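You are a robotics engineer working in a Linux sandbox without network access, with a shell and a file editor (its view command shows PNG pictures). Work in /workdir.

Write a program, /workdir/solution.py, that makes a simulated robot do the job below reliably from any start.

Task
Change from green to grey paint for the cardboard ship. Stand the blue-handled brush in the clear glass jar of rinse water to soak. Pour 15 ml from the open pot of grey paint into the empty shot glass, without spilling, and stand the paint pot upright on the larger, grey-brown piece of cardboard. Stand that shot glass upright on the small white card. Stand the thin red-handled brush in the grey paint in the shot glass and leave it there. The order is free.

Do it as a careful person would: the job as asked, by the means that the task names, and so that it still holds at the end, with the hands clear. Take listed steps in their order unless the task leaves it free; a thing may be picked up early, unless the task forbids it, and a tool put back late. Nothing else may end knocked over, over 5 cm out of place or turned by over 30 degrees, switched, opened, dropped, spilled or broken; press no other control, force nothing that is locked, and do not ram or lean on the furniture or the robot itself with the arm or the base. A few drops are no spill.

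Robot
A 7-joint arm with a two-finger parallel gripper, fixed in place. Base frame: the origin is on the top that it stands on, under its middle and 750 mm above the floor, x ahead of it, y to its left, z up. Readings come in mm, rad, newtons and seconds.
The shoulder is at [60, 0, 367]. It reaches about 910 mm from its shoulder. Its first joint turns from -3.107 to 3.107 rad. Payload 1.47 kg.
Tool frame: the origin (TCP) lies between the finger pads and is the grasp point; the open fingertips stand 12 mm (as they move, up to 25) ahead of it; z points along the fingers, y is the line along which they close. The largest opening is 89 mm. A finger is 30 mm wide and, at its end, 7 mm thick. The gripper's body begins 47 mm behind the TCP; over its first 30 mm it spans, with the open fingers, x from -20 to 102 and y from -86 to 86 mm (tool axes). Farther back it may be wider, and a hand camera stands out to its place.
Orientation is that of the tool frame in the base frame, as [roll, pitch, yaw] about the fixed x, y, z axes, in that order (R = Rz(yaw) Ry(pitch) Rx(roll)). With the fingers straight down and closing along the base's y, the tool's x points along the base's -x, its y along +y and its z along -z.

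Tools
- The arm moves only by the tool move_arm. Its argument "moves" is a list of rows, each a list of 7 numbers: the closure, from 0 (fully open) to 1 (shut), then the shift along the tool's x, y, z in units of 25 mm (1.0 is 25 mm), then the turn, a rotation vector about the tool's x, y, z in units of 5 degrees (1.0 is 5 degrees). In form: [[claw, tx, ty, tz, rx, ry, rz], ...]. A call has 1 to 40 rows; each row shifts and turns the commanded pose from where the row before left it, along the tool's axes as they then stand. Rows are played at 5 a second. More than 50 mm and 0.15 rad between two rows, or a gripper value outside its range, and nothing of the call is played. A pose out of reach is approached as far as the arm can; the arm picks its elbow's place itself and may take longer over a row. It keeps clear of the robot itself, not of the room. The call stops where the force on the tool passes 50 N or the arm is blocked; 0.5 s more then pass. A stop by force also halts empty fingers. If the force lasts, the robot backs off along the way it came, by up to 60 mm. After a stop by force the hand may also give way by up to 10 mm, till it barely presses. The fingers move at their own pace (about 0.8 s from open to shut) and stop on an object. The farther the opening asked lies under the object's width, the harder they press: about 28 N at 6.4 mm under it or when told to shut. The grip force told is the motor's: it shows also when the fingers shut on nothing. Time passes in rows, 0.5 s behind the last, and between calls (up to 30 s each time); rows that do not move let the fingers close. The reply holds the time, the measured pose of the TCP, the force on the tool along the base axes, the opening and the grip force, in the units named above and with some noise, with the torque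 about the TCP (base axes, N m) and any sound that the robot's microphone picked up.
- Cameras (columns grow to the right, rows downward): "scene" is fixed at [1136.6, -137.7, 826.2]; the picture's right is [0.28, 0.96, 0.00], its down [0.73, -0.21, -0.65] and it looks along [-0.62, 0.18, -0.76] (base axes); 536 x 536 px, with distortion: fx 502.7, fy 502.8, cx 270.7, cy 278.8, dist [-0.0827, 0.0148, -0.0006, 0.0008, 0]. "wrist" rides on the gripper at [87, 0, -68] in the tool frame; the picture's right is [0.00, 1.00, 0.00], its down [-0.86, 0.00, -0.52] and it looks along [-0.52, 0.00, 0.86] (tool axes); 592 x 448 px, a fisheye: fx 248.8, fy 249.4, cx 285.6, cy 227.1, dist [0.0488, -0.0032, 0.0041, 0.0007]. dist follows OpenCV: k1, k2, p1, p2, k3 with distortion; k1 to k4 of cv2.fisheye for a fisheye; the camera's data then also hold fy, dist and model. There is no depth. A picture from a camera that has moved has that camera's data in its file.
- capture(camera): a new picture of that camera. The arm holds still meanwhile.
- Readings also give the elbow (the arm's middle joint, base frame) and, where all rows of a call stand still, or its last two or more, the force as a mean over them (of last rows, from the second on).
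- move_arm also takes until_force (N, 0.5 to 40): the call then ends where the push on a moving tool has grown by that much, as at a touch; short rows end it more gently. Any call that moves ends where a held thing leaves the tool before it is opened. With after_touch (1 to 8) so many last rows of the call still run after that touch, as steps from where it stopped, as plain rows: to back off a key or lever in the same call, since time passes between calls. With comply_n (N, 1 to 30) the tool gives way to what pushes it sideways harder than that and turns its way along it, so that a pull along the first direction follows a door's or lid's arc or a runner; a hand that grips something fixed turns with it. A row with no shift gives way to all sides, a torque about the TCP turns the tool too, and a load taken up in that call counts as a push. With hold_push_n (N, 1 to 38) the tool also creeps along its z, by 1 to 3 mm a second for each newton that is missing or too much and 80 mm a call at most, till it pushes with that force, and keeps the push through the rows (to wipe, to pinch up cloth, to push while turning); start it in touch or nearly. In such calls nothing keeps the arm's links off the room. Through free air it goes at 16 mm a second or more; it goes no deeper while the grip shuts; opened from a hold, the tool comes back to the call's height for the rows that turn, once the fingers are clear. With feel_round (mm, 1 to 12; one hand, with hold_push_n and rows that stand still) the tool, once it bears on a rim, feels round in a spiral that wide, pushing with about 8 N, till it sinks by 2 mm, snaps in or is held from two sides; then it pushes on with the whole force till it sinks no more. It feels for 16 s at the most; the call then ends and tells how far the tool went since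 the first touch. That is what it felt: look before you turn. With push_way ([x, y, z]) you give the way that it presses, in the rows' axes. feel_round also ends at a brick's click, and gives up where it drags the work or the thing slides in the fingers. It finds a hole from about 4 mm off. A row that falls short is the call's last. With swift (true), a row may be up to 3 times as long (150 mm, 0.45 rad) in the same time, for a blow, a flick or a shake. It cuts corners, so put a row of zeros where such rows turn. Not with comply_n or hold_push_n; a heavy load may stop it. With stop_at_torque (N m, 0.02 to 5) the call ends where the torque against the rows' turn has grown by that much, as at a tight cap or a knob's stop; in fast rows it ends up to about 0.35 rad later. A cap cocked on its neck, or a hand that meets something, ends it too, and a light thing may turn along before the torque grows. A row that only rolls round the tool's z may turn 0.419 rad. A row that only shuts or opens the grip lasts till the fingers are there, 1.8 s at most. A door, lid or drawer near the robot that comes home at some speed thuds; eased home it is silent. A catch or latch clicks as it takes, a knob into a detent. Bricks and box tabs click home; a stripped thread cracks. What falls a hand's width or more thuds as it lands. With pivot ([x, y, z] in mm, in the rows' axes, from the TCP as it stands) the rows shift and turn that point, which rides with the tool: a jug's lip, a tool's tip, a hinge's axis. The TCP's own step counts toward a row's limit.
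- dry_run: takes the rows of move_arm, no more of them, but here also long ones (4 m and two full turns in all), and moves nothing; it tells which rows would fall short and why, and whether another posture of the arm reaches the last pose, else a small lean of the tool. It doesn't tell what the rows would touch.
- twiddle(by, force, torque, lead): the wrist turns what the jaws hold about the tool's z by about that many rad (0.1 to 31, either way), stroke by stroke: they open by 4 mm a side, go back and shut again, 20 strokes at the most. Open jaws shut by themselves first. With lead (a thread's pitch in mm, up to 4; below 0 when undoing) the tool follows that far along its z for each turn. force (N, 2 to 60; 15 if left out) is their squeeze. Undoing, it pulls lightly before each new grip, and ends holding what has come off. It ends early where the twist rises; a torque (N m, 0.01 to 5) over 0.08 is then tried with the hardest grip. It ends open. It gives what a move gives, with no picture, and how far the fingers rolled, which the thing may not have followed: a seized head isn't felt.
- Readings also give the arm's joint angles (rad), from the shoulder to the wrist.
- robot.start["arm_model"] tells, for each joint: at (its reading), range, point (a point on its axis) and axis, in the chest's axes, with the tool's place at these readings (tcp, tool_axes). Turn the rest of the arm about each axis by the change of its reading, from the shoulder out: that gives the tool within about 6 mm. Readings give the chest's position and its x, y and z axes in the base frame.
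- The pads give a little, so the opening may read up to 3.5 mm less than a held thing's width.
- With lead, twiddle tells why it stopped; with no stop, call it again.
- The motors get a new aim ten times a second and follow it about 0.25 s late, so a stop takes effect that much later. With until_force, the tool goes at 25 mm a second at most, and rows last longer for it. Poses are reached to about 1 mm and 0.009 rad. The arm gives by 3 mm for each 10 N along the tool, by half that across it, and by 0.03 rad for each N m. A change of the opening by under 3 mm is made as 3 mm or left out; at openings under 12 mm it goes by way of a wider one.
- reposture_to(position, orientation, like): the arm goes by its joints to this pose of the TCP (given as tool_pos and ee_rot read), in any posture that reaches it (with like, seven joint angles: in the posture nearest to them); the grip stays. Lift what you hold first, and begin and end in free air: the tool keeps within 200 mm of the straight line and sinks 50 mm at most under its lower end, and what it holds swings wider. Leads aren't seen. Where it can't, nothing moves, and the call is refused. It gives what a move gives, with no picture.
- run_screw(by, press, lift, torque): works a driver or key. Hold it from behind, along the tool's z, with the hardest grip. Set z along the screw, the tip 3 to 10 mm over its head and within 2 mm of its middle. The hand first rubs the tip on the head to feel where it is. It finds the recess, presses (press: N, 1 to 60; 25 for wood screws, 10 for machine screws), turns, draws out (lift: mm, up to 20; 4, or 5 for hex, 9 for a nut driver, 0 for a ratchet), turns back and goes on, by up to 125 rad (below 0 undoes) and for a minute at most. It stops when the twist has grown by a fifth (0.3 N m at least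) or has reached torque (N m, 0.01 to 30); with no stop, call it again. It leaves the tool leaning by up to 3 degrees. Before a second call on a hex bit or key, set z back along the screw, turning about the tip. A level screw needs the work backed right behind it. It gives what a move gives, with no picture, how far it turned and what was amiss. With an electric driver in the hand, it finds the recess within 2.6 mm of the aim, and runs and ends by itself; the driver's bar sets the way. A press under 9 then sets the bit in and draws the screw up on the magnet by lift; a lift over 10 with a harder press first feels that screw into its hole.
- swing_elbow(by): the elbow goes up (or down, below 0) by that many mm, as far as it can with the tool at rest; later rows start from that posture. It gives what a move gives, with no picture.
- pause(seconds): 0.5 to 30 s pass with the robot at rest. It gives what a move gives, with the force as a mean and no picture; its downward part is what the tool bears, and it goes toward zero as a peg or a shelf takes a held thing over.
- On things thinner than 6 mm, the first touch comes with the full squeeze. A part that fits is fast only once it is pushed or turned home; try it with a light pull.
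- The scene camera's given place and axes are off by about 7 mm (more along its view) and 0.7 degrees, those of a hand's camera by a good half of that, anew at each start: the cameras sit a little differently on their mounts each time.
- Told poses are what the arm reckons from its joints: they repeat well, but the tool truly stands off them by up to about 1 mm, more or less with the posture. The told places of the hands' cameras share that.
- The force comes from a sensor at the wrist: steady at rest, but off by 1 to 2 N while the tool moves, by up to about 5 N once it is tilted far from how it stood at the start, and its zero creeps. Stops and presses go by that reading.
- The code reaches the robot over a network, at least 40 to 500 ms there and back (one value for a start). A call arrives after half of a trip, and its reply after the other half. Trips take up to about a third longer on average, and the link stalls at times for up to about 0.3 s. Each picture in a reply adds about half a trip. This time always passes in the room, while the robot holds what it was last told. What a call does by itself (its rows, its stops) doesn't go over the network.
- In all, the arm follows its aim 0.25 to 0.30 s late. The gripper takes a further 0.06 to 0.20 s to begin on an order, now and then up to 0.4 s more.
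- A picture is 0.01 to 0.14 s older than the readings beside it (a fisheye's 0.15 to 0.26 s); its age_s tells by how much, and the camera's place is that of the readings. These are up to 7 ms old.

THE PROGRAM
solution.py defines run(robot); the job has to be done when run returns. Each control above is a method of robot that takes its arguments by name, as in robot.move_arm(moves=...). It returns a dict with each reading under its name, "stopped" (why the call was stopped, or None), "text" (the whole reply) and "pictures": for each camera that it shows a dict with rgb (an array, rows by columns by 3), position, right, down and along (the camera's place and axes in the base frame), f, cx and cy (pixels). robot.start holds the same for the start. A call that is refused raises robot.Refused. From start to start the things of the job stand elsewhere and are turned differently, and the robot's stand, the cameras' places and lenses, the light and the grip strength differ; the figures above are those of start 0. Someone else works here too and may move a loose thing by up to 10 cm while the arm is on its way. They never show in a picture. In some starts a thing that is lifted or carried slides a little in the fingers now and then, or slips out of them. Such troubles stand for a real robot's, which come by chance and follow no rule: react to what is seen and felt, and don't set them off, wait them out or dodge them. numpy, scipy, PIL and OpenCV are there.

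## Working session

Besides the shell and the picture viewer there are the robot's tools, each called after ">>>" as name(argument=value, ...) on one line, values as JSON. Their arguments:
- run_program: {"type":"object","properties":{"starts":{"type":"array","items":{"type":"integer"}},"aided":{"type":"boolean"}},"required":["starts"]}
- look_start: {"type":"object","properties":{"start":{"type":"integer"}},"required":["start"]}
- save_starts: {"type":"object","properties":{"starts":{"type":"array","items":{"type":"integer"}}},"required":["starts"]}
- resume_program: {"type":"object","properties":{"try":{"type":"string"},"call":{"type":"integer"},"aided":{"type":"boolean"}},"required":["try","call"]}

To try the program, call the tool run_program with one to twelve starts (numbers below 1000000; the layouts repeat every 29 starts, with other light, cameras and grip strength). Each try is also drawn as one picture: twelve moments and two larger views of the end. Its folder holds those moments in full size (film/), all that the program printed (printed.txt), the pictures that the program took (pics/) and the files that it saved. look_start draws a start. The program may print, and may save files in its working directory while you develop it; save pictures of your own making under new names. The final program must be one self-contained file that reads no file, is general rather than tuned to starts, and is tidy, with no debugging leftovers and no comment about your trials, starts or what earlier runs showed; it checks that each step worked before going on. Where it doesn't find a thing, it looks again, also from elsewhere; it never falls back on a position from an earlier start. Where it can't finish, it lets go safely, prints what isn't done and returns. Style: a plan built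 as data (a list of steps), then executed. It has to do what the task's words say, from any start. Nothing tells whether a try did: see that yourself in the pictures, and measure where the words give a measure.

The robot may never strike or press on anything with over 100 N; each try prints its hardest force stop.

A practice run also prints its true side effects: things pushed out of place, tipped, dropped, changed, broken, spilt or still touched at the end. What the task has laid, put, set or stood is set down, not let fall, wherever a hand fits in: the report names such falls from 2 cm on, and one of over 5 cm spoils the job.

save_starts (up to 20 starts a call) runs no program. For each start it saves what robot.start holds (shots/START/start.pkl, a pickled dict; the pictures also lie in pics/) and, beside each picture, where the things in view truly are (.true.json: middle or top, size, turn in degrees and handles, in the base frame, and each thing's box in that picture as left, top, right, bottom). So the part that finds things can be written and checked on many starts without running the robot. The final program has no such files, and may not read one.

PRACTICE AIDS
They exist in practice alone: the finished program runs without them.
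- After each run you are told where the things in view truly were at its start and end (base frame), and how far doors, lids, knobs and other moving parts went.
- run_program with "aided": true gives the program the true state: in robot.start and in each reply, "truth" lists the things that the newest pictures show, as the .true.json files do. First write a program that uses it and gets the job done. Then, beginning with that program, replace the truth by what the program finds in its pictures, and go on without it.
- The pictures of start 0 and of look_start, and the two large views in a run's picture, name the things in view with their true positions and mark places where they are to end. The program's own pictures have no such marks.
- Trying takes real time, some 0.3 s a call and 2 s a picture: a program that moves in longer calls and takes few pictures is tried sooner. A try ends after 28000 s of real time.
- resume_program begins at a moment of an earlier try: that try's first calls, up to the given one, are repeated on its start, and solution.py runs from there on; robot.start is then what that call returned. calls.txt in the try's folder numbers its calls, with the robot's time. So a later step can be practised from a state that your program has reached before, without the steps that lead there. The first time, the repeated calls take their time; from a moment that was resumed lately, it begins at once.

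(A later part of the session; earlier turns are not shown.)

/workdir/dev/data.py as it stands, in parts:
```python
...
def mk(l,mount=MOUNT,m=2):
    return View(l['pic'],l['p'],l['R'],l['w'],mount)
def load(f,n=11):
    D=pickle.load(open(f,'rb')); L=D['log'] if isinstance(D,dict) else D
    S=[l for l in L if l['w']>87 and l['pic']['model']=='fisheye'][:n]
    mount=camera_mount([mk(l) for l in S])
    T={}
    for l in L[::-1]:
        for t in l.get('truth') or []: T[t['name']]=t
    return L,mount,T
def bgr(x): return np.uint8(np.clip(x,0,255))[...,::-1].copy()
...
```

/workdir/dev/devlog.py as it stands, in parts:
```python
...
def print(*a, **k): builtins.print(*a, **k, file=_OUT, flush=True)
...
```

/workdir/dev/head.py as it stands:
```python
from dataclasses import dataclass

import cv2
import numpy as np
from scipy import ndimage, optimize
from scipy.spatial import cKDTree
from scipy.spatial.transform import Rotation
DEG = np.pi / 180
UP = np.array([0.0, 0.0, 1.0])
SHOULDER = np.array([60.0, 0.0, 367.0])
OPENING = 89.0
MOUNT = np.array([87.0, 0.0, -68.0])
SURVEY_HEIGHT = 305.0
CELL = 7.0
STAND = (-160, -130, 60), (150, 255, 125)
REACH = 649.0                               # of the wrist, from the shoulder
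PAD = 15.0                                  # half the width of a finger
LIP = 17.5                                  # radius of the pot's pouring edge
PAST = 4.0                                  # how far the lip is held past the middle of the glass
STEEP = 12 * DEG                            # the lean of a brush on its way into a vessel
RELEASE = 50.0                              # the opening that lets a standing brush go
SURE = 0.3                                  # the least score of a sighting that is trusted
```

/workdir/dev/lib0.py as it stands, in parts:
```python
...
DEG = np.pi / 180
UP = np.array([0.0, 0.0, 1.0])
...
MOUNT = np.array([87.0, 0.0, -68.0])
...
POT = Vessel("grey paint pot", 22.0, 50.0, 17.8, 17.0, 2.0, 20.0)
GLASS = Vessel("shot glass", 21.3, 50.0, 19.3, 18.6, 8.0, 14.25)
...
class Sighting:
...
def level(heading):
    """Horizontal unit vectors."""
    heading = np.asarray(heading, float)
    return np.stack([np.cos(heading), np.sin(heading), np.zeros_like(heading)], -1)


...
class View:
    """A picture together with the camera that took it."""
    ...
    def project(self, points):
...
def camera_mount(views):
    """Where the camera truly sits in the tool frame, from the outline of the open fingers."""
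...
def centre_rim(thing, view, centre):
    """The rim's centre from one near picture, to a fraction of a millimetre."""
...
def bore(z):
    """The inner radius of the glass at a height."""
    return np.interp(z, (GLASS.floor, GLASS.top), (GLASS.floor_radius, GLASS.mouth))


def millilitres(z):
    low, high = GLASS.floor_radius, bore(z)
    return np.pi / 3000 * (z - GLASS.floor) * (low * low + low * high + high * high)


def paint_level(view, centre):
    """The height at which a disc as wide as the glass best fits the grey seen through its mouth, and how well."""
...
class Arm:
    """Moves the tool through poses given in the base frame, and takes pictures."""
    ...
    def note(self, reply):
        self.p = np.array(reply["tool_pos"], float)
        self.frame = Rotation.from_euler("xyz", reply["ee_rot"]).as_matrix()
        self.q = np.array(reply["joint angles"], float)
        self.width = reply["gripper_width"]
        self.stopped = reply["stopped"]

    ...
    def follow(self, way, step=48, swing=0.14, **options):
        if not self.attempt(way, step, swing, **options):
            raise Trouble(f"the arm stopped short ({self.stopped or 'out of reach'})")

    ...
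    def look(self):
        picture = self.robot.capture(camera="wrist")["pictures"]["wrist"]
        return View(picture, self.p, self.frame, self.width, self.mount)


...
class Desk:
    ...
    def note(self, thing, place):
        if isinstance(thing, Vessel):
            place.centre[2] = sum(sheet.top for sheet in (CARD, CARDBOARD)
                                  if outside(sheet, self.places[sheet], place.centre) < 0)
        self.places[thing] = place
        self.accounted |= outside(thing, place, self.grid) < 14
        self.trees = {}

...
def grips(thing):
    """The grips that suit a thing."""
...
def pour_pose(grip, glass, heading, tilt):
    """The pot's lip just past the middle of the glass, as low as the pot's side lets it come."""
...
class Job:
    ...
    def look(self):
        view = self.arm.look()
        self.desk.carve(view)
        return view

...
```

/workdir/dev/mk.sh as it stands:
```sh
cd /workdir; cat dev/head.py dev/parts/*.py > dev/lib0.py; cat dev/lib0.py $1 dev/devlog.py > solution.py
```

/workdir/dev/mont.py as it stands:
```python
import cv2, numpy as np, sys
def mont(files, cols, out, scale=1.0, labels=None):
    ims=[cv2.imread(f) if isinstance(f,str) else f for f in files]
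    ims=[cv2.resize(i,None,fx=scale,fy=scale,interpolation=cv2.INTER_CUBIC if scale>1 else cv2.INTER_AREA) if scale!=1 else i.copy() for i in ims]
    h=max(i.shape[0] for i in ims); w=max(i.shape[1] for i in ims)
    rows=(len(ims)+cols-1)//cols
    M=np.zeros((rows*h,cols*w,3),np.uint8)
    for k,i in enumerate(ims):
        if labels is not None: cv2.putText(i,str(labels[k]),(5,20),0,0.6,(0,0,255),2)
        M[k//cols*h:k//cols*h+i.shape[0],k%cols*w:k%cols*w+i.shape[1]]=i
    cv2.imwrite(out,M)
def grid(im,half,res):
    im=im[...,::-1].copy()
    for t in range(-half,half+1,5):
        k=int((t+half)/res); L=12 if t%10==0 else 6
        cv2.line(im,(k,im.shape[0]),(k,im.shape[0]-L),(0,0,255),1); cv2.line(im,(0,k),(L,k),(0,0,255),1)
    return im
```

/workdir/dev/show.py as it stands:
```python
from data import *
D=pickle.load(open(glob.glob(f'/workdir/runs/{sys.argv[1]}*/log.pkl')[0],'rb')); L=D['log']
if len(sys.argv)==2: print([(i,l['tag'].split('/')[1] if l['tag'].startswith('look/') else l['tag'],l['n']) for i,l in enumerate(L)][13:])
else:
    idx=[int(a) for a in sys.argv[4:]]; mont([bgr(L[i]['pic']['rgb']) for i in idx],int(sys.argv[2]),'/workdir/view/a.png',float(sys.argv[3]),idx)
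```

```bash
cd /workdir/dev; python t_trace.py 015; for s in 0 1 2 3 5 6; do echo "== $s"; grep -v "  way" ../runs/015_start$s/dev.txt | grep -v "^stand\|^pour\|^have\|^find" | cut -c1-110; done
```

```text
== 015_start0
== 015_start1
   slide 120 296.6 move_arm flat paint brush [-37.9   0.9  22.7] -> [-35.9  -0.6  22.9] w 6.8 z 165.9 tilt 80
== 015_start2
   slide 36 79.7 move_arm empty shot glass [-9.9  0.4 12.2] -> [-13.1   0.2  16. ] w 41.7 z 90.7 tilt 1
   slide 61 125.8 move_arm grey paint pot [-4.3  0.2  2.9] -> [-7.9  0.1  1.8] w 42.3 z 94.2 tilt 31
   slide 73 149.2 move_arm grey paint pot [-7.9  0.1  1.8] -> [-6.4 -0.3  3.3] w 42.3 z 80.1 tilt 63
   slide 114 236.0 move_arm empty shot glass [-10.3  -0.6  10.8] -> [-22.1   1.8  25.7] w 42.3 z 89.9 tilt 6
== 015_start3
   slide 61 141.2 move_arm grey paint pot [-3.5 -0.3  3.4] -> [-4.6  1.2  2.2] w 42.8 z 89.8 tilt 0
   slide 94 215.8 reposture_to grey paint pot [-4.6  1.2  2.2] -> [-4.7 -0.9  3. ] w 42.4 z 160.5 tilt 2
   slide 129 293.1 reposture_to flat paint brush [-35.8  -0.9  22.9] -> [-34.1   0.1  23.8] w 6.8 z 167.2 tilt 9
   stop 162 351.0 the held thing left the tool; the commanded pose is now the measured one
   moved 162 351.0 reposture_to round paint brush [401. 518. 221.] -126.0 -> [558. 633.   3.] -120.0 tilt 141 d 292.0 tcp [407. 526. 260.] 41.0 -> [438. 575. 244.] 72.0 last seen 161 w 0.0
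== 015_start5
== 015_start6
   slide 79 164.3 pause grey paint pot [-4.8  0.6  2.3] -> [-4.2 -0.7  4.4] w 42.4 z 79.4 tilt 84
   slide 83 173.0 reposture_to grey paint pot [-4.2 -0.7  4.4] -> [-7.8 -0.4  2.2] w 42.4 z 180.0 tilt 1
   slide 104 210.5 move_arm empty shot glass [-10.7  -0.1  10.7] -> [-12.8  -1.6  11.1] w 41.3 z 51.6 tilt 6
   slide 125 242.7 reposture_to flat paint brush [-36.   -0.5  23. ] -> [-39.    0.4  23.3] w 6.8 z 300.0 tilt 56
== 0
  spot shot glass 0.79 2.8 err [ 1.  -0.9]
  grip 41.9 [-0.1 -0.1  0.3] inhand [-0.1  0.1  0.3] tilt 0 vs 0
  lifted 41.9 inhand [ 1.  -0.5 -0.4] tilt 0 vs 0
  before down inhand [-0.1 -0.5 -0. ] tilt 0 vs 0
  touch True [0.  0.2 0.3]
  spot shot glass 0.74 0.3 err [ 0.1 -0.8]
  spot grey paint pot 0.5 1.6 err [ 0.3 -1.5]
  grip 43.6 [-0.3  0.1  0.4] inhand [-0.3 -0.4  0.2] tilt 0 vs 0
  lifted 43.6 inhand [-0.2 -0.6  0.2] tilt 0 vs 0
  spot shot glass 0.87 0.5 err [ 0.5 -0.9]
  rim [ 0.4 -0.1  0. ]
  poured 55.0 0.0 0.04 inhand [0.2 0.2 0.9] tilt 35 vs 35
  poured 65.0 5.4 0.33 inhand [ 0.3 -0.5  1. ] tilt 35 vs 35
  poured 72.8 9.5 0.31 inhand [0.4 0.1 1.1] tilt 35 vs 35
  poured 78.7 13.7 0.31 inhand [ 0.8  0.3 -0.2] tilt 35 vs 35
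  poured 80.8 16.8 0.33 inhand [1.1 0.1 0.4] tilt 35 vs 35
  spot cardboard 0.58 1.4 err [-0.1 -0. ]
  before down inhand [0.5 0.2 0.8] tilt 0 vs 0
  touch True [ 0.1 -0.6  0. ]
  spot grey paint pot 0.55 0.6 err [ 0.6 -0.3]
  spot shot glass 0.72 0.4 err [ 0.3 -1.1]
  grip 42.2 [-0.1  0.2  0.5] inhand [0.  0.3 0.9] tilt 0 vs 0
  lifted 42.2 inhand [0.4 0.3 0.5] tilt 0 vs 0
  spot white card 0.75 2.5 err [ 0.1 -3.4]
  before down inhand [ 0.3 -0.8  0.2] tilt 1 vs 0
  touch True [-0.   0.1 -0.1]
  spot shot glass 0.76 1.3 err [-0.2 -1.9]
  spot blue brush 0.88 1.3 err [-1.4  0.1]
  touch True [ 0.3 -0.1 -1. ] 32.0
  grip 6.9 [-0.4 -0.   1.3] inhand [-1.6  1.   1.4] tilt 1 vs 0
  lifted 6.9 inhand [-1.5  0.1  1.6] tilt 1 vs 0
  spot rinse jar 0.35 1.2 err [-0.5  0.1]
  hover inhand [-1.3 -0.1  0.9] tilt 82 vs 78
  touch True [ 0.1  0.3 -0.1] inhand [-0.5  0.1  1.3] tilt 82 vs 78
  spot red brush 0.96 0.7 err [ 0.1 -0.7]
  touch True [ 0.3 -0.3 -1. ] 32.3
  grip 0.0 [0.6 0.7 3.5] inhand [-0.6  1.5  3.4] tilt 45 vs 0
  lifted 0.0 inhand [-0.   2.3 51.2] tilt 45 vs 0
  spot shot glass 0.67 0.3 err [ 0.1 -2. ]
  hover inhand [-251.8   19.8 -390.3] tilt 45 vs 78
  touch False [-0.2  0.1 -6.3] inhand [-180.    19.6 -404.5] tilt 45 vs 78
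== 1
  spot grey paint pot 0.55 2.4 err [0.1 0.1]
  grip 43.2 [-0.1  0.9 -0.1] inhand [-0.6 -0.2 -0.8] tilt 0 vs 0
  lifted 43.2 inhand [-0.4 -0.7  0. ] tilt 0 vs 0
  spot shot glass 0.82 2.2 err [-0.4 -0.6]
  rim [-0.4  1.2  0. ]
  poured 55.0 0.0 0.04 inhand [-0.3 -0.4 -1.1] tilt 35 vs 35
  poured 65.0 5.2 0.3 inhand [-0.3  0.3 -0.3] tilt 35 vs 35
  poured 72.9 11.0 0.34 inhand [-0.4  0.  -0.8] tilt 35 vs 35
  poured 77.6 15.1 0.34 inhand [ 0.4  0.4 -0.6] tilt 35 vs 35
  spot cardboard 0.84 4.5 err [-0.6 -0.7]
  before down inhand [-0.7  0.7 -0.8] tilt 0 vs 0
  touch True [ 0.1  0.9 -0.2]
  spot grey paint pot 0.47 0.9 err [ 0.2 -0.3]
  spot shot glass 0.73 0.7 err [-0.1  0. ]
  grip 41.6 [-0.4 -0.2 -0.3] inhand [ 0.4 -0.5 -0. ] tilt 0 vs 0
  lifted 41.6 inhand [-0.  -0.5 -0.5] tilt 0 vs 0
  spot white card 0.58 1.8 err [2.6 2.4]
  before down inhand [ 0.3 -1.3 -0.1] tilt 0 vs 0
  touch True [ 0.4  0.  -0.9]
  spot shot glass 0.76 0.5 err [ 0.9 -0.1]
  spot blue brush 0.94 6.4 err [-1.5 -3.5]
  touch True [ 0.4  0.3 -1.7] 32.0
  grip 6.8 [-0.4  0.1  0.7] inhand [-4.4  0.9  0.7] tilt 1 vs 0
  lifted 6.8 inhand [-4.2  0.8  0.5] tilt 1 vs 0
  spot rinse jar 0.38 1.1 err [ 1.1 -1.2]
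0.0
  hover inhand [-3.9  0.   0.9] tilt 80 vs 78
  touch True [0.7 0.9 1.9] inhand [-2.4 -0.6  0.9] tilt 80 vs 78
  spot red brush 0.98 3.8 err [-1.1 -0.3]
  touch True [0.  0.3 1.2] 32.4
  grip 0.0 [0.2 0.3 3.8] inhand [0.1 0.3 3.7] tilt 1 vs 0
  lifted 0.0 inhand [ 0.7  6.7 52.8] tilt 0 vs 0
  spot shot glass 0.7 0.4 err [ 0.8 -0.5]
  hover inhand [ 152.3 -444.2 -379.1] tilt 0 vs 78
  touch False [ 0.4 -0.2 -6.5] inhand [  77.6 -431.6 -389.4] tilt 0 vs 78
== 2
  spot shot glass 0.88 1.6 err [0.1 0.6]
  grip 42.0 [-0.2 -0.2  0.7] inhand [-0.6  0.4  0.4] tilt 0 vs 0
  lifted 41.7 inhand [-3.9  0.2  4.2] tilt 1 vs 0
  before down inhand [-4.7 -0.2  4.8] tilt 1 vs 0
  touch True [0.7 0.3 6.2]
  spot shot glass 0.86 1.8 err [1.3 1.4]
  spot grey paint pot 0.58 2.3 err [0.6 1.5]
  grip 43.1 [0.1 0.5 0.1] inhand [-0.8  0.2 -0.7] tilt 0 vs 0
  lifted 43.1 inhand [-0.8 -0.4 -0.3] tilt 0 vs 0
  spot shot glass 0.89 2.8 err [ 0.1 -1.1]
  rim [1.4 1.  0. ]
  poured 55.0 0.0 0.04 inhand [-5.  -0.4 -1.8] tilt 31 vs 35
  poured 65.0 4.0 0.3 inhand [-3.5 -0.1 -0.1] tilt 34 vs 35
  poured 73.8 10.3 0.32 inhand [-2.7 -0.2  0.1] tilt 34 vs 35
  poured 79.2 14.3 0.32 inhand [-3.6  0.5 -0.1] tilt 34 vs 35
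  poured 80.3 13.9 0.32 inhand [-2.7 -0.3 -0.3] tilt 34 vs 35
  poured 82.2 16.6 0.33 inhand [-3.2 -0.5  0.1] tilt 34 vs 35
  spot cardboard 0.49 4.5 err [0.9 0.9]
  before down inhand [-4.1  0.1 -1. ] tilt 3 vs 0
  touch True [ 0.1 -0.3  2.6]
  spot grey paint pot 0.73 1.9 err [0.9 1. ]
  spot shot glass 0.66 3.2 err [1.5 1.8]
  grip 42.0 [-0.3  0.2 -0.2] inhand [-1.  -0.6 -1.1] tilt 0 vs 0
  lifted 42.3 inhand [-12.9   1.8  13.9] tilt 6 vs 0
  spot white card 0.69 2.5 err [1.6 1.6]
== 3
  spot shot glass 0.84 1.3 err [0.1 2.2]
  grip 42.0 [-0.1  0.4  1.1] inhand [-2.1  0.  -0.3] tilt 0 vs 0
  lifted 42.0 inhand [-2.1  1.  -0.6] tilt 0 vs 0
  before down inhand [-2.   0.4 -0.3] tilt 0 vs 0
  touch True [0.7 0.1 1.2]
  spot shot glass 0.81 1.3 err [0.1 0.3]
  spot grey paint pot 0.58 1.7 err [ 0.4 -0.6]
  grip 42.8 [-0.3  0.3 -0.1] inhand [ 0.  -0.3 -0.1] tilt 0 vs 0
  lifted 42.8 inhand [-0.6  0.2 -0.4] tilt 0 vs 0
  spot shot glass 0.87 1.0 err [-0.8  0.7]
  rim [-0.6  1.2  0. ]
  poured 55.0 0.0 0.04 inhand [-1.6  0.  -1.3] tilt 35 vs 35
  poured 65.0 5.1 0.32 inhand [-1.1  0.7 -1.7] tilt 36 vs 35
  poured 73.1 12.2 0.34 inhand [-1.2  0.5 -1.9] tilt 36 vs 35
  poured 76.7 15.1 0.34 inhand [-1.7  0.3 -1. ] tilt 37 vs 35
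  spot cardboard 0.47 1.4 err [1.8 0. ]
  before down inhand [-1.5 -0.4 -0.8] tilt 2 vs 0
  touch True [0.2 0.4 0.2]
  spot grey paint pot 0.42 0.7 err [-0.2 -0.9]
  spot shot glass 0.63 1.8 err [ 0.7 -0.2]
  grip 42.4 [-0.2  0.1  0.5] inhand [-0.9  0.7 -0.1] tilt 0 vs 0
  lifted 42.4 inhand [-0.4  0.8  0.5] tilt 0 vs 0
  spot white card 0.81 2.5 err [1.4 2.3]
  before down inhand [-1.8  0.7 -0.1] tilt 2 vs 0
  touch True [0.4 0.4 0.7]
  spot shot glass 0.68 1.1 err [ 0.1 -0.3]
  spot blue brush 0.97 5.4 err [-1.8 -0.2]
  touch True [ 0.   0.4 -1.6] 31.9
  grip 6.8 [-0.6  0.2  0.9] inhand [-2.3 -0.9  0.9] tilt 1 vs 0
  lifted 6.8 inhand [-1.4 -0.7  1.4] tilt 1 vs 0
  spot rinse jar 0.3 1.8 err [0.6 0.2]
0.0
  hover inhand [-1.4  0.3  1.8] tilt 82 vs 78
  touch True [0.3 0.3 0.2] inhand [-0.8  0.8  1.7] tilt 81 vs 78
  spot red brush 0.95 1.8 err [ 2.3 -0.9]
  touch True [ 0.4  0.1 -1.6] 32.4
  grip 5.2 [-0.2  0.2  0.9] inhand [-1.6  0.7  1.6] tilt 0 vs 0
  lifted 5.2 inhand [-1.6  0.1  1.2] tilt 0 vs 0
  spot shot glass 0.58 1.0 err [0.7 0.5]
== 5
  spot shot glass 0.8 1.2 err [-0.2  0.2]
  grip 41.1 [-0.3 -0.3 -0.2] inhand [ 0.3  0.5 -0.1] tilt 0 vs 0
  lifted 41.1 inhand [ 0.5  0.4 -0.3] tilt 0 vs 0
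  before down inhand [ 1.2 -0.8  0.2] tilt 0 vs 0
  touch True [ 0.1  0.1 -0.3]
  spot shot glass 0.8 1.8 err [0.8 0.2]
  spot grey paint pot 0.45 1.7 err [ 0.3 -0.5]
  grip 43.5 [ 0.1 -0.5  0.5] inhand [-0.6 -0.2  0.1] tilt 0 vs 0
  lifted 43.5 inhand [-0.1 -0.4  0.3] tilt 0 vs 0
  spot shot glass 0.88 4.3 err [-2.8 -2.1]
  rim [2.8 2.3 0. ]
  poured 55.0 0.0 0.04 inhand [ 0.1 -0.7  0.1] tilt 35 vs 35
  poured 65.0 5.2 0.29 inhand [ 0.3  0.  -0.3] tilt 35 vs 35
  poured 72.9 11.2 0.31 inhand [ 0.5 -0.   0.6] tilt 35 vs 35
  poured 77.5 14.1 0.29 inhand [ 0.2 -0.8 -0.1] tilt 35 vs 35
  poured 78.8 14.7 0.3 inhand [-0.2  0.6 -0.2] tilt 35 vs 35
  spot cardboard 0.56 4.5 err [-0.7 -1.6]
  before down inhand [-0.   0.5  0.2] tilt 0 vs 0
  touch True [ 0.4 -0.2 -0.5]
  spot grey paint pot 0.63 0.6 err [ 1.2 -1.1]
  spot shot glass 0.72 2.5 err [-0.9 -0.6]
  grip 42.2 [0.3 0.2 0.1] inhand [ 0.5 -0.   0.5] tilt 0 vs 0
  lifted 42.2 inhand [ 1.3 -0.1 -0.4] tilt 0 vs 0
  spot white card 0.8 7.3 err [0.4 0. ]
  before down inhand [ 1.   0.  -0.1] tilt 0 vs 0
  touch True [ 0.5  0.8 -0.6]
  spot shot glass 0.7 0.4 err [-0.5 -0.2]
  spot blue brush 0.95 0.7 err [-0.6  0.4]
  touch True [-0.1  0.2 -1.5] 31.6
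  grip 6.8 [-0.1  0.1  0.6] inhand [ 0.1 -0.5  0.5] tilt 1 vs 0
  lifted 6.8 inhand [-0.  -0.2  0.7] tilt 1 vs 0
  spot rinse jar 0.35 3.0 err [0.8 0.7]
  hover inhand [ 0.4 -0.1  1. ] tilt 78 vs 78
  touch True [ 0.   0.4 -0.4] inhand [-0.2 -0.1  0.8] tilt 77 vs 78
  spot red brush 0.93 1.1 err [-0.3  1.4]
  touch True [-0.  -0.  -1.5] 32.3
  grip 5.1 [-0.1 -0.4  0.7] inhand [-0.6  0.5  1. ] tilt 1 vs 0
  lifted 5.1 inhand [-0.3 -0.1  1. ] tilt 1 vs 0
  spot shot glass 0.4 0.9 err [-0.6  0.6]
  hover inhand [-0.5  1.1  1. ] tilt 78 vs 78
  touch True [0.9 0.4 0.1] inhand [-0.9  0.2  0.8] tilt 78 vs 78
== 6
  spot shot glass 0.8 0.7 err [1.6 0.6]
  grip 42.1 [-0.2  0.1  0.3] inhand [-2.   0.1 -1.2] tilt 0 vs 0
  lifted 42.1 inhand [-1.3  0.2 -1.2] tilt 0 vs 0
  before down inhand [-1.2  0.7 -0.5] tilt 0 vs 0
  touch True [0.7 0.6 0.6]
  spot shot glass 0.81 0.7 err [1.3 1.5]
  spot grey paint pot 0.5 0.7 err [1.1 0.9]
  grip 42.4 [-0.1 -0.3  0. ] inhand [-1.3  0.6 -1.3] tilt 0 vs 0
  lifted 42.4 inhand [-1.2  0.  -0.3] tilt 0 vs 0
  spot shot glass 0.88 1.8 err [-0.5  1.5]
  rim [-0.6  0.8  0. ]
  poured 55.0 0.0 0.06 inhand [-1.4  0.3 -1. ] tilt 35 vs 35
  poured 65.0 4.5 0.33 inhand [-1.8 -0.2 -0.7] tilt 35 vs 35
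  poured 73.4 10.7 0.35 inhand [-1.  -0.2 -1.2] tilt 35 vs 35
  poured 78.5 18.4 0.36 inhand [-1.4 -0.1  0.4] tilt 40 vs 35
  spot cardboard 0.6 4.5 err [-4.1  2.3]
  before down inhand [-3.9 -0.  -1.7] tilt 1 vs 0
  touch True [0.2 0.8 1.8]
  spot grey paint pot 0.7 3.4 err [-0.9  0.5]
  spot shot glass 0.68 2.3 err [1.8 1.6]
  grip 42.1 [0.  0.1 0. ] inhand [-1.5 -0.1 -1.2] tilt 0 vs 0
  lifted 42.1 inhand [-0.9 -0.1 -1.5] tilt 0 vs 0
  spot white card 0.9 1.8 err [0.1 0.5]
  before down inhand [-3.5 -1.6 -0.7] tilt 6 vs 0
  touch True [0.9 0.6 2.4]
  spot shot glass 0.66 4.6 err [-0.6  0. ]
  spot blue brush 0.96 4.2 err [-2.1  1. ]
  touch True [ 0.3  0.9 -1.2] 32.4
  grip 6.8 [-0.7 -0.2  1. ] inhand [-2.5 -0.5  1. ] tilt 1 vs 0
  lifted 6.8 inhand [-2.7 -0.2  0.7] tilt 1 vs 0
  spot rinse jar 0.38 3.1 err [0.5 1.9]
  hover inhand [-6.3 -0.1  1.7] tilt 84 vs 78
  touch True [0.7 0.4 6.9] inhand [-6.7 -0.2  1.4] tilt 84 vs 78
  spot red brush 0.92 1.5 err [0.9 2.1]
  touch True [ 0.7  0.4 -1. ] 32.4
  grip 5.1 [-0.2 -0.8  1.1] inhand [-1.3 -0.1  1.4] tilt 0 vs 0
  lifted 5.1 inhand [-0.8  0.6  0.7] tilt 0 vs 0
  spot shot glass 0.21 19.3 err [-18.9   6.3]
  spot shot glass 0.46 5.4 err [-3.7  4.4]
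  hover inhand [-1.4  0.6  2.1] tilt 78 vs 78
  touch True [-0.3  0.6  1.2] inhand [-1.8  0.8  1.4] tilt 78 vs 78
```

```bash
cd /workdir/dev; python show.py 015_start1; python - <<'E'
from data import *
D=pickle.load(open('/workdir/runs/015_start3/log.pkl','rb'))
for t in D['trace'][150:]:
    b=[x for x in t['truth'] or [] if x['name']=='round paint brush']
    print(t['n'],t['name'],t['clock'],t['tool_pos'],t['gripper_width'],None if t['ee_rot'] is None else Rotation.from_euler('xyz',t['ee_rot']).as_matrix()[2].round(2),b and (b[0]['centre'],b[0]['tilt']))
E
sed -n 40,52p ../runs/015_start1/calls.txt | cut -c1-150
```

```text
[(13, 'come_to', 34), (14, 'take', 39), (15, 'come_to', 48), (16, 'pour', 51), (17, 'pour', 56), (18, 'pour', 61), (19, 'pour', 66), (20, 'pour', 71), (21, 'come_to', 76), (22, 'set_down', 81), (23, 'come_to', 84), (24, 'take', 89), (25, 'come_to', 95), (26, 'set_down', 100), (27, 'come_to', 103), (28, 'take', 109), (29, 'search', 113), (30, 'stand_in', 118), (31, 'stand_in', 122), (32, 'stand_in', 125), (33, 'come_to', 128), (34, 'take', 134), (35, 'search', 139), (36, 'stand_in', 144), (37, 'stand_in', 148), (38, 'stand_in', 151)]
151 move_arm 334.7 [520.4, 122.8, 28.2] 32.4 [-0.37  0.   -0.93] ([497.0, 140.0, 3.0], 0)
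152 move_arm 335.7 [519.6, 122.9, 30.7] 32.4 [-0.37  0.   -0.93] ([497.0, 140.0, 3.0], 0)
153 move_arm 337.5 [519.8, 122.9, 30.7] 5.2 [-0.37  0.   -0.93] ([497.0, 140.0, 3.0], 0)
154 move_arm 339.4 [519.3, 122.5, 80.4] 5.2 [-0.37  0.   -0.93] ([496.0, 140.0, 53.0], 0)
155 capture None None None None ([497.0, 140.0, 53.0], 0)
156 reposture_to 341.7 [519.5, 122.2, 300.4] 5.2 [-0.37  0.   -0.93] ([496.0, 140.0, 273.0], 0)
157 reposture_to 343.2 [516.3, 317.6, 300.2] 5.2 [-0.09 -0.11 -0.99] ([496.0, 319.0, 265.0], 19)
158 reposture_to 344.9 [406.0, 527.4, 299.9] 4.8 [ 0.17 -0.   -0.98] ([400.0, 520.0, 261.0], 33)
159 reposture_to 346.4 [406.9, 526.5, 169.7] 4.8 [ 0.17 -0.   -0.99] ([401.0, 519.0, 131.0], 33)
160 capture None None None None ([401.0, 519.0, 131.0], 33)
161 reposture_to 349.1 [407.3, 526.1, 260.2] 4.8 [ 0.17 -0.   -0.98] ([401.0, 518.0, 221.0], 33)
162 reposture_to 351.0 [437.9, 575.2, 243.8] 0.0 [ 0.56 -0.   -0.83] ([558.0, 633.0, 3.0], 141)
40 106.5 s reposture_to
41 108.6 s reposture_to
42 110.5 s reposture_to
43 112.8 s reposture_to
44 115.1 s reposture_to
45 116.9 s reposture_to
46 118.8 s reposture_to
47 120.3 s reposture_to
48 120.9 s capture
49 124.0 s move_arm
50 127.2 s move_arm
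51 127.9 s capture
52 130.8 s move_arm
```

```bash
cd /workdir/dev; cat > r_dip.py <<'E'
import pickle
PROFILE=(4.0,0,1.5)
def run(robot):
    D=pickle.load(open('/workdir/runs/015_start1/log.pkl','rb')); l=D['log'][16]
    class R:
        start=D['start']
    arm=Arm(R); arm.robot=robot; arm.claw=1.0
    arm.mount=camera_mount([View(x['pic'],x['p'],x['R'],x['w'],MOUNT) for x in D['log'][:13]])
    arm.note(robot.pause(seconds=0.5)); arm.aim=arm.p,arm.frame
    grip=grips(POT)[1]; axes=arm.frame@grip.axes; h=np.arctan2(axes[1,2],axes[0,2])
    glass=Sighting(np.array([431.6,376.4,0]),0,1)
    print(np.linalg.norm(pour_pose(grip,glass,h,35*DEG)[0]-arm.p))
    centre=centre_rim(GLASS,arm.look(),glass.centre)
    rate,hold,inc=PROFILE; v0=0
    for angle in np.r_[62,np.arange(68,92,inc)]:
        A=np.r_[np.linspace(35,angle-12,2+int((angle-47)/5))[1:],np.arange(angle-12+rate,angle+0.01,rate),[angle]*hold,np.linspace(angle,35,2+int((angle-35)/6))[1:]]
        arm.follow([pour_pose(grip,glass,h,a*DEG) for a in A])
        z,s=paint_level(arm.look(),centre); v=millilitres(z) if s>0.13 else 0
        print(angle,round(v,1),round(v-v0,1),len(A)); v0=v
E
sh mk.sh dev/r_dip.py
```

```text
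(no output)
```

>>> resume_program(try="015_start1", call=51, aided=true)

```text
start 1: the program ran to its end; ended at 230 s after 36 calls; force stops 0; side effects: grey pot is still touched; picture: runs/016_start1/film.png
truly, at the start (base frame, mm): flat paint brush middle [492.0, 337.0, 4.0], turned 38.0 degrees; rinse jar middle [560.0, -18.0, 43.0], turned -1.0 degrees; grey paint pot middle [342.0, 287.0, 25.0], turned 153.0 degrees; empty shot glass middle [432.0, 377.0, 25.0], turned -167.0 degrees; cardboard test panel middle [192.0, 314.0, 1.0], turned -76.0 degrees; white name card middle [636.0, 586.0, 1.0], turned -125.0 degrees; round paint brush middle [291.0, 124.0, 3.0], turned 100.0 degrees; green paint bottle cap middle [477.0, -102.0, 100.0], turned -135.0 degrees; green paint bottle middle [477.0, -102.0, 52.0], turned -135.0 degrees; red paint pot cap middle [279.0, -18.0, 48.0], turned -135.0 degrees; brush pot middle [499.0, -251.0, 63.0], turned -135.0 degrees; grey paint pot cap middle [368.0, -85.0, 6.0], turned -135.0 degrees; red paint pot middle [279.0, -18.0, 25.0], turned -135.0 degrees; hair dryer mains plug middle [494.0, -409.0, 130.0], turned -135.0 degrees; sponge middle [707.0, 0.0, 16.0]
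truly, at the end (base frame, mm): flat paint brush middle [492.0, 337.0, 4.0], turned 38.0 degrees; rinse jar middle [560.0, -18.0, 43.0], turned -1.0 degrees; grey paint pot middle [441.0, 356.0, 89.0], turned 172.0 degrees; empty shot glass middle [432.0, 377.0, 25.0], turned -167.0 degrees; cardboard test panel middle [192.0, 314.0, 1.0], turned -76.0 degrees; white name card middle [636.0, 586.0, 1.0], turned -125.0 degrees; round paint brush middle [291.0, 124.0, 3.0], turned 100.0 degrees; shot glass of paint middle [638.0, 456.0, 25.0], turned -135.0 degrees; cardboard ship middle [685.0, 353.0, 93.0], turned -140.0 degrees; red flag middle [669.0, 338.0, 188.0], turned -140.0 degrees; gun turret middle [742.0, 414.0, 99.0], turned to 45.0 degrees (shut 0.0, open 70.0); red paint pot cap middle [279.0, -18.0, 48.0], turned -135.0 degrees; red paint pot middle [279.0, -18.0, 25.0], turned -135.0 degrees
truly, parts that move: dryer switch slides from 0 (shut) to 22 (open) mm: -0 at the start, -0 to -0 on the way, -0 at the end; gun turret turns from 0 (shut) to 70 (open) degrees: 45 at the start, 45 to 45 on the way, 45 at the end
cpu 9 calls 36 pics 18
```

```bash
cd /workdir/dev; cat ../runs/016_start1/dev.txt; sed -i 's/^PROFILE=.*/PROFILE=(2.0,2,1.5)/' r_dip.py; sh mk.sh dev/r_dip.py
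```

```text
0.8054542904905246
62.0 0 0 12
68.0 3.3 3.3 14
69.5 4.0 0.7 14
71.0 3.8 -0.2 15
72.5 4.0 0.2 16
74.0 4.9 0.9 16
75.5 5.6 0.7 16
77.0 6.9 1.3 18
78.5 8.2 1.3 18
80.0 9.3 1.1 18
81.5 11.4 2.1 18
83.0 12.0 0.6 20
84.5 12.0 0.0 20
86.0 13.3 1.2 20
87.5 14.1 0.8 21
89.0 14.7 0.6 22
90.5 15.3 0.6 22
```

>>> resume_program(try="015_start1", call=51, aided=true)

```text
start 1: the program ran to its end; ended at 246 s after 36 calls; force stops 0; side effects: grey pot is still touched; picture: runs/017_start1/film.png
truly, at the start (base frame, mm): flat paint brush middle [492.0, 337.0, 4.0], turned 38.0 degrees; rinse jar middle [560.0, -18.0, 43.0], turned -1.0 degrees; grey paint pot middle [342.0, 287.0, 25.0], turned 153.0 degrees; empty shot glass middle [432.0, 377.0, 25.0], turned -167.0 degrees; cardboard test panel middle [192.0, 314.0, 1.0], turned -76.0 degrees; white name card middle [636.0, 586.0, 1.0], turned -125.0 degrees; round paint brush middle [291.0, 124.0, 3.0], turned 100.0 degrees; green paint bottle cap middle [477.0, -102.0, 100.0], turned -135.0 degrees; green paint bottle middle [477.0, -102.0, 52.0], turned -135.0 degrees; red paint pot cap middle [279.0, -18.0, 48.0], turned -135.0 degrees; brush pot middle [499.0, -251.0, 63.0], turned -135.0 degrees; grey paint pot cap middle [368.0, -85.0, 6.0], turned -135.0 degrees; red paint pot middle [279.0, -18.0, 25.0], turned -135.0 degrees; hair dryer mains plug middle [494.0, -409.0, 130.0], turned -135.0 degrees; sponge middle [707.0, 0.0, 16.0]
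truly, at the end (base frame, mm): flat paint brush middle [492.0, 337.0, 4.0], turned 38.0 degrees; rinse jar middle [560.0, -18.0, 43.0], turned -1.0 degrees; grey paint pot middle [440.0, 356.0, 89.0], turned 172.0 degrees; empty shot glass middle [432.0, 377.0, 25.0], turned -167.0 degrees; cardboard test panel middle [192.0, 314.0, 1.0], turned -76.0 degrees; white name card middle [636.0, 586.0, 1.0], turned -125.0 degrees; round paint brush middle [291.0, 124.0, 3.0], turned 100.0 degrees; shot glass of paint middle [638.0, 456.0, 25.0], turned -135.0 degrees; cardboard ship middle [685.0, 353.0, 93.0], turned -140.0 degrees; red flag middle [669.0, 338.0, 188.0], turned -140.0 degrees; gun turret middle [742.0, 414.0, 99.0], turned to 45.0 degrees (shut 0.0, open 70.0); red paint pot cap middle [279.0, -18.0, 48.0], turned -135.0 degrees; red paint pot middle [279.0, -18.0, 25.0], turned -135.0 degrees
truly, parts that move: gun turret turns from 0 (shut) to 70 (open) degrees: 45 at the start, 45 to 45 on the way, 45 at the end
cpu 8 calls 36 pics 18
```

```bash
cd /workdir/dev; cat ../runs/017_start1/dev.txt
```

```text
0.8054542904905246
62.0 0 0 17
68.0 3.8 3.8 19
69.5 4.3 0.5 19
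71.0 5.2 0.9 20
72.5 6.9 1.6 21
74.0 5.6 -1.3 21
75.5 8.5 2.9 21
77.0 10.5 1.9 23
78.5 10.3 -0.2 23
80.0 12.6 2.4 23
81.5 12.2 -0.4 23
83.0 15.3 3.1 25
84.5 14.3 -1.0 25
86.0 14.9 0.6 25
87.5 15.8 0.8 26
89.0 16.0 0.2 27
90.5 17.5 1.5 27
```

```bash
cd /workdir/dev; cat > t_crop.py <<'E'
from data import *
D0=pickle.load(open('/workdir/runs/015_start1/log.pkl','rb')); mount=camera_mount([mk(l) for l in D0['log'][:13]])
L=pickle.load(open(f'/workdir/runs/{sys.argv[1]}_start1/log.pkl','rb'))['log']
G=centre_rim(GLASS,mk(L[0],mount),np.array([431.6,376.4,0])); A=level(np.arange(0,360,12)*DEG)
ims=[];lab=[]
for i in range(3,18):
    v=mk(L[i],mount); uv=v.project([G+40*UP])[0].round().astype(int); h=44;k=3.5
    im=cv2.resize(bgr(v.rgb[uv[1]-h:uv[1]+h,uv[0]-h:uv[0]+h]*1.4),None,fx=k,fy=k,interpolation=cv2.INTER_CUBIC)
    z,s=paint_level(v,G)
    for p in ((v.project(G+z*UP+(bore(z)-0.3)*A)-(uv-h)+0.5)*k).astype(int): cv2.circle(im,tuple(map(int,p)),1,(0,0,255),-1)
    ims.append(im); lab.append(f'{millilitres(z):.1f} {s:.2f} {L[i]["pic"].get("age_s",0):.2f}')
mont(ims,5,'/workdir/view/a.png',1,lab)
E
python t_crop.py 017
```

```text
(no output)
```

View /workdir/view/a.png

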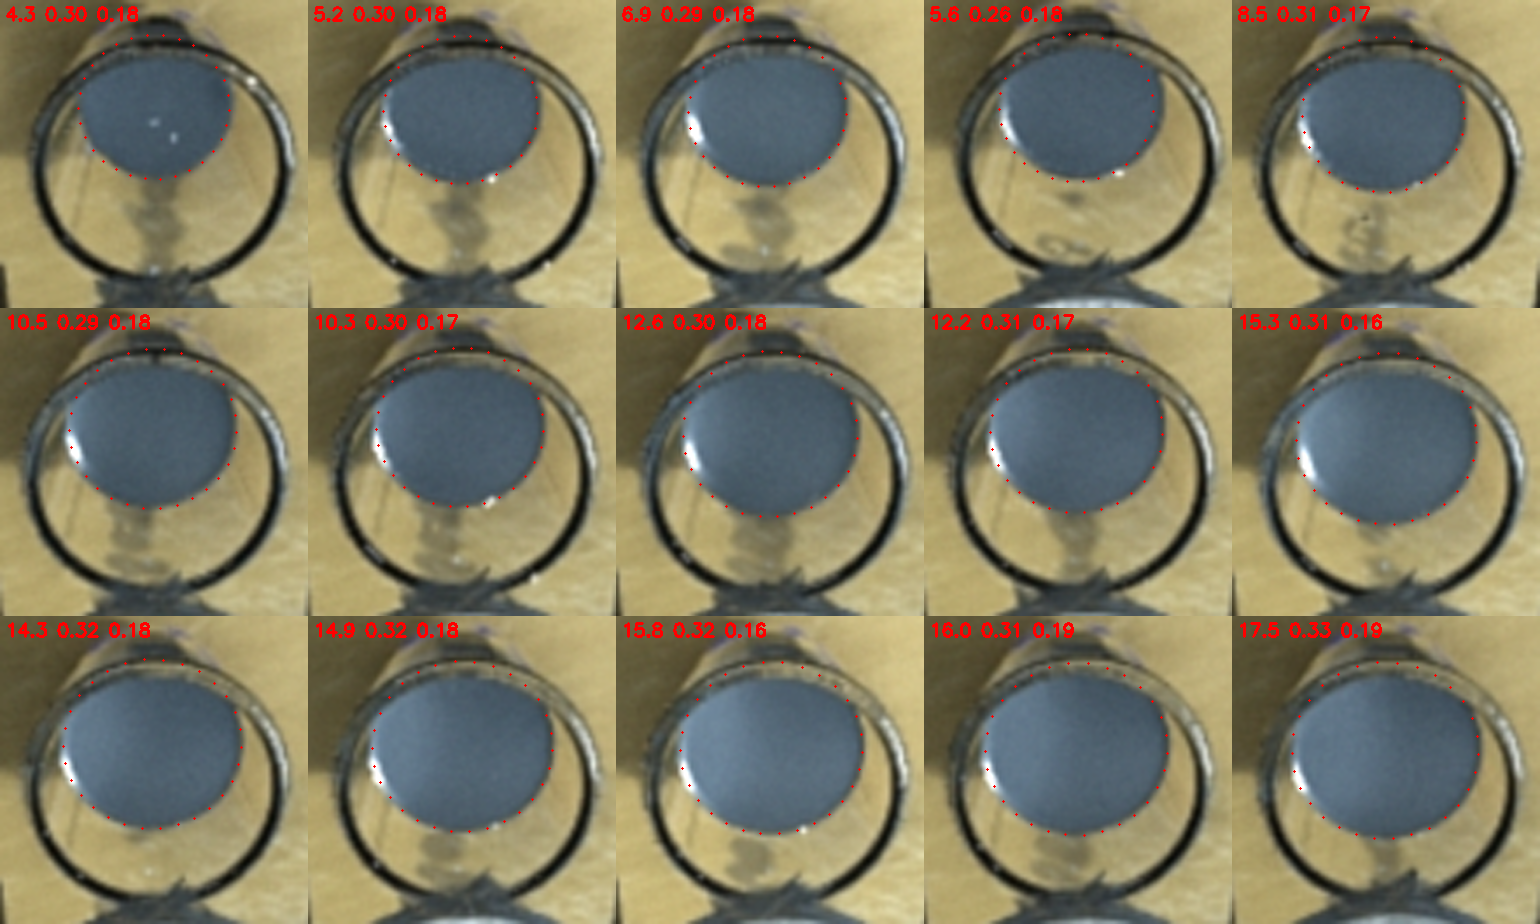

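```bash
cd /workdir/dev; cat > t_reg.py <<'E'
from data import *
D0=pickle.load(open('/workdir/runs/015_start1/log.pkl','rb')); mount=camera_mount([mk(l) for l in D0['log'][:13]])
S=D0['start']; R=Rotation.from_euler('xyz',S['ee_rot']).as_matrix(); nom=(np.array(S['pictures']['wrist']['position'])-S['tool_pos'])@R; print(nom,mount)
for run in ('016','017'):
  L=pickle.load(open(f'/workdir/runs/{run}_start1/log.pkl','rb'))['log']
  G=None
  for l in L:
    v=mk(l,mount); d=(np.array(l['pic']['position'])-l['p'])@l['R']-nom
    if G is None: G=centre_rim(GLASS,v,np.array([431.6,376.4,0])); G2=None
    z1=paint_level(v,G)[0]
    v.place=np.array(l['pic']['position'])+l['R']@(mount-nom)
    c=centre_rim(GLASS,v,G); G2=c if G2 is None else G2
    print(d,(c-G2)[:2],np.array([millilitres(z) for z in (z1,paint_level(v,G2)[0],paint_level(v,c)[0])]).round(1))
E
python t_reg.py
```

```text
[ 86.9  -0.8 -67.3] [ 84.39  -2.85 -68.81]
[-1.14  0.02 -0.33] [0. 0.] [1.3 1.3 1.3]
[-1.05  0.17 -0.57] [0.  0.3] [1.3 1.3 1.3]
[-1.12  0.27 -0.2 ] [-0.15  0.3 ] [3.3 3.5 3.7]
[-0.81  0.4  -0.3 ] [0.15 0.3 ] [4.  4.2 4.2]
[-0.84  0.59 -0.6 ] [-0.15  0.45] [3.8 3.7 4.2]
[-1.21 -0.05 -0.16] [0.  0.6] [4.  4.2 4.3]
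[-1.29 -0.22 -0.17] [-0.4   0.15] [4.9 5.1 5.4]
[-1.5   0.23 -0.52] [-0.55  0.3 ] [5.6 6.1 7. ]
[-1.53  0.53 -0.14] [0.  0.3] [6.9 7.2 7.4]
[-1.08  0.25 -0.42] [-0.25  0.15] [8.2 8.3 8.5]
[-0.94  0.13 -0.24] [-0.25  0.3 ] [9.3 9.1 9.5]
[-1.04 -0.24  0.47] [-0.15  0.15] [11.4 10.8 11. ]
[-0.85 -0.26  0.22] [-0.25  0.3 ] [12.  11.4 11.8]
[-1.    0.05  0.12] [-0.15  0.45] [12.  11.6 12.2]
[-0.6   0.3  -0.25] [-0.25  0.3 ] [13.3 12.4 13.1]
[-0.53  0.4  -0.19] [-0.15  0.45] [14.1 13.5 14.1]
[-0.78  0.5  -0.28] [-0.15  0.45] [14.7 14.3 14.9]
[-1.25  0.01  0.05] [-0.25  0.3 ] [15.3 15.1 15.8]
[-1.14  0.02 -0.33] [0. 0.] [1.3 1.3 1.3]
[-1.02  0.41 -0.43] [0.1  0.45] [1.3 1.3 1.3]
[-1.48  0.22 -0.26] [ 0.4  -0.15] [3.8 4.2 4. ]
[-1.15 -0.35 -0.51] [-0.15  0.3 ] [4.3 4.2 4.5]
[-1.22 -0.32 -0.73] [-0.15  0.  ] [5.2 5.8 5.8]
[-1.23  0.19  0.03] [-0.05  0.45] [6.9 6.9 7.4]
[-2.44 -1.11 -1.38] [ 0.   -0.15] [5.6 7.8 7.6]
[-0.97  0.19  0.06] [-0.05  0.3 ] [8.5 8.2 8.5]
[-0.96  0.49 -0.11] [-0.3   0.45] [10.5 10.3 10.8]
[-1.31  0.3   0.03] [-0.15  0.3 ] [10.3 10.5 10.8]
[-0.93 -0.13 -0.27] [0.   0.15] [12.6 12.4 12.6]
[-1.3  -0.    0.29] [-0.3   0.55] [12.2 12.2 12.8]
[-0.24 -0.12  0.06] [0.1 0.3] [15.3 14.3 14.3]
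[-0.79  0.03 -0.14] [-0.3  0.3] [14.3 13.9 14.5]
[-1.23  0.12  0.04] [-0.3  0.3] [14.9 14.9 15.3]
[-0.86  0.13 -0.25] [-0.2   0.45] [15.8 16.  16.2]
[-1.37 -0.08 -0.24] [-0.45  0.3 ] [16.  16.2 16.8]
[-0.98 -0.05 -0.07] [-0.05  0.45] [17.5 17.3 17.9]
```

```bash
cd /workdir/dev; cat > t_nom.py <<'E'
from data import *
for f in sorted(glob.glob('/workdir/runs/01[35]_*/log.pkl')+glob.glob('/workdir/runs/009_*1[0-5]/log.pkl')):
    D=pickle.load(open(f,'rb')); L=D['log']
    P=np.array([(np.array(l['pic']['position'])-l['p'])@l['R'] for l in L]); A=np.array([np.array([l['pic'][k] for k in ('right','down','along')])@l['R'] for l in L])
    with np.printoptions(precision=4): print(f[14:26],P.mean(0).round(2),P.std(0).round(2),A.mean(0).ravel(),A.std(0).max().round(4))
print({k:v for k,v in L[0]['pic'].items() if k!='rgb'}); print(D['start'].keys())
E
python t_nom.py
```

```text
009_start10/ [ 86.25   0.63 -67.54] [0.44 0.34 0.21] [ 0.0007  1.      0.0009 -0.8561  0.0011 -0.5169 -0.5169 -0.0003  0.8561] 0.0011
009_start13/ [ 86.1    0.27 -67.75] [0.3  0.4  0.15] [-0.0005  1.     -0.0015 -0.8561 -0.0012 -0.5168 -0.5168  0.001   0.8561] 0.0011
009_start14/ [ 87.06   0.23 -67.22] [0.32 0.54 0.24] [-0.0004  1.     -0.0008 -0.856  -0.0007 -0.5169 -0.5169  0.0005  0.856 ] 0.0013
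009_start15/ [ 86.3    0.87 -67.55] [0.66 0.41 0.28] [ 0.0015  1.      0.0023 -0.8559  0.0025 -0.5172 -0.5172 -0.0012  0.8559] 0.0011
013_start4/l [ 85.52  -0.69 -65.6 ] [0.7  0.83 0.6 ] [ 0.0003  1.      0.0007 -0.8562  0.0006 -0.5166 -0.5166 -0.0005  0.8562] 0.0012
015_start0/l [ 86.96  -0.24 -67.15] [0.69 0.93 0.52] [-0.0004  1.     -0.0008 -0.8562 -0.0007 -0.5167 -0.5167  0.0005  0.8562] 0.0014
015_start1/l [ 86.1   -0.07 -67.84] [0.7  0.73 0.39] [-0.0012  1.      0.0001 -0.8557 -0.0009 -0.5175 -0.5175 -0.0007  0.8557] 0.0016
015_start2/l [ 86.72   0.68 -67.53] [0.58 0.55 0.43] [-0.0001  1.     -0.0003 -0.8566 -0.0003 -0.516  -0.516   0.0002  0.8566] 0.0015
015_start3/l [ 85.88  -0.06 -67.9 ] [0.78 0.77 0.49] [ 0.0004  1.      0.0003 -0.8567  0.0005 -0.5159 -0.5159 -0.      0.8567] 0.0017
015_start5/l [ 85.76   0.15 -67.87] [0.46 0.6  0.47] [-0.0001  1.     -0.0007 -0.8561 -0.0004 -0.5168 -0.5168  0.0005  0.8561] 0.0009
015_start6/l [ 86.1    0.61 -67.74] [0.49 0.62 0.38] [-0.0004  1.     -0.0001 -0.8561 -0.0004 -0.5169 -0.5169 -0.0001  0.8561] 0.0012
{'position': array([197.5, 420.8, 394.2]), 'right': array([ 0.95, -0.31,  0.  ]), 'down': array([-0.3 , -0.92,  0.25]), 'along': array([-0.08, -0.23, -0.97]), 'f': 248.8, 'cx': 285.6, 'cy': 227.1, 'fy': 249.4, 'dist': array([ 0.05, -0.  ,  0.  ,  0.  ]), 'model': 'fisheye', 'age_s': 0.186}
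dict_keys(['stopped', 'text', 'clock', 'tool_pos', 'ee_rot', 'force', 'torque', 'gripper_width', 'finger_force', 'joint angles', 'elbow', 'chest position', 'chest axes', 'truth', 'pictures', 'arm_model'])
```

```bash
cd /workdir/dev; cat > t_hand.py <<'E'
from data import *
ims=[];lab=[]
for s,idx in ((2,None),(6,None),(3,None)):
    D=pickle.load(open(f'/workdir/runs/015_start{s}/log.pkl','rb')); L=D['log']
    for i,l in enumerate(L):
        if 40<l['w']<46:
            ims.append(bgr(l['pic']['rgb'][225:385,216:356]*1.3)); lab.append(f'{s}.{i}')
print(len(ims)); mont(ims[:28],7,'/workdir/view/a.png',1.6,lab)
E
python t_hand.py
```

```text
35
```

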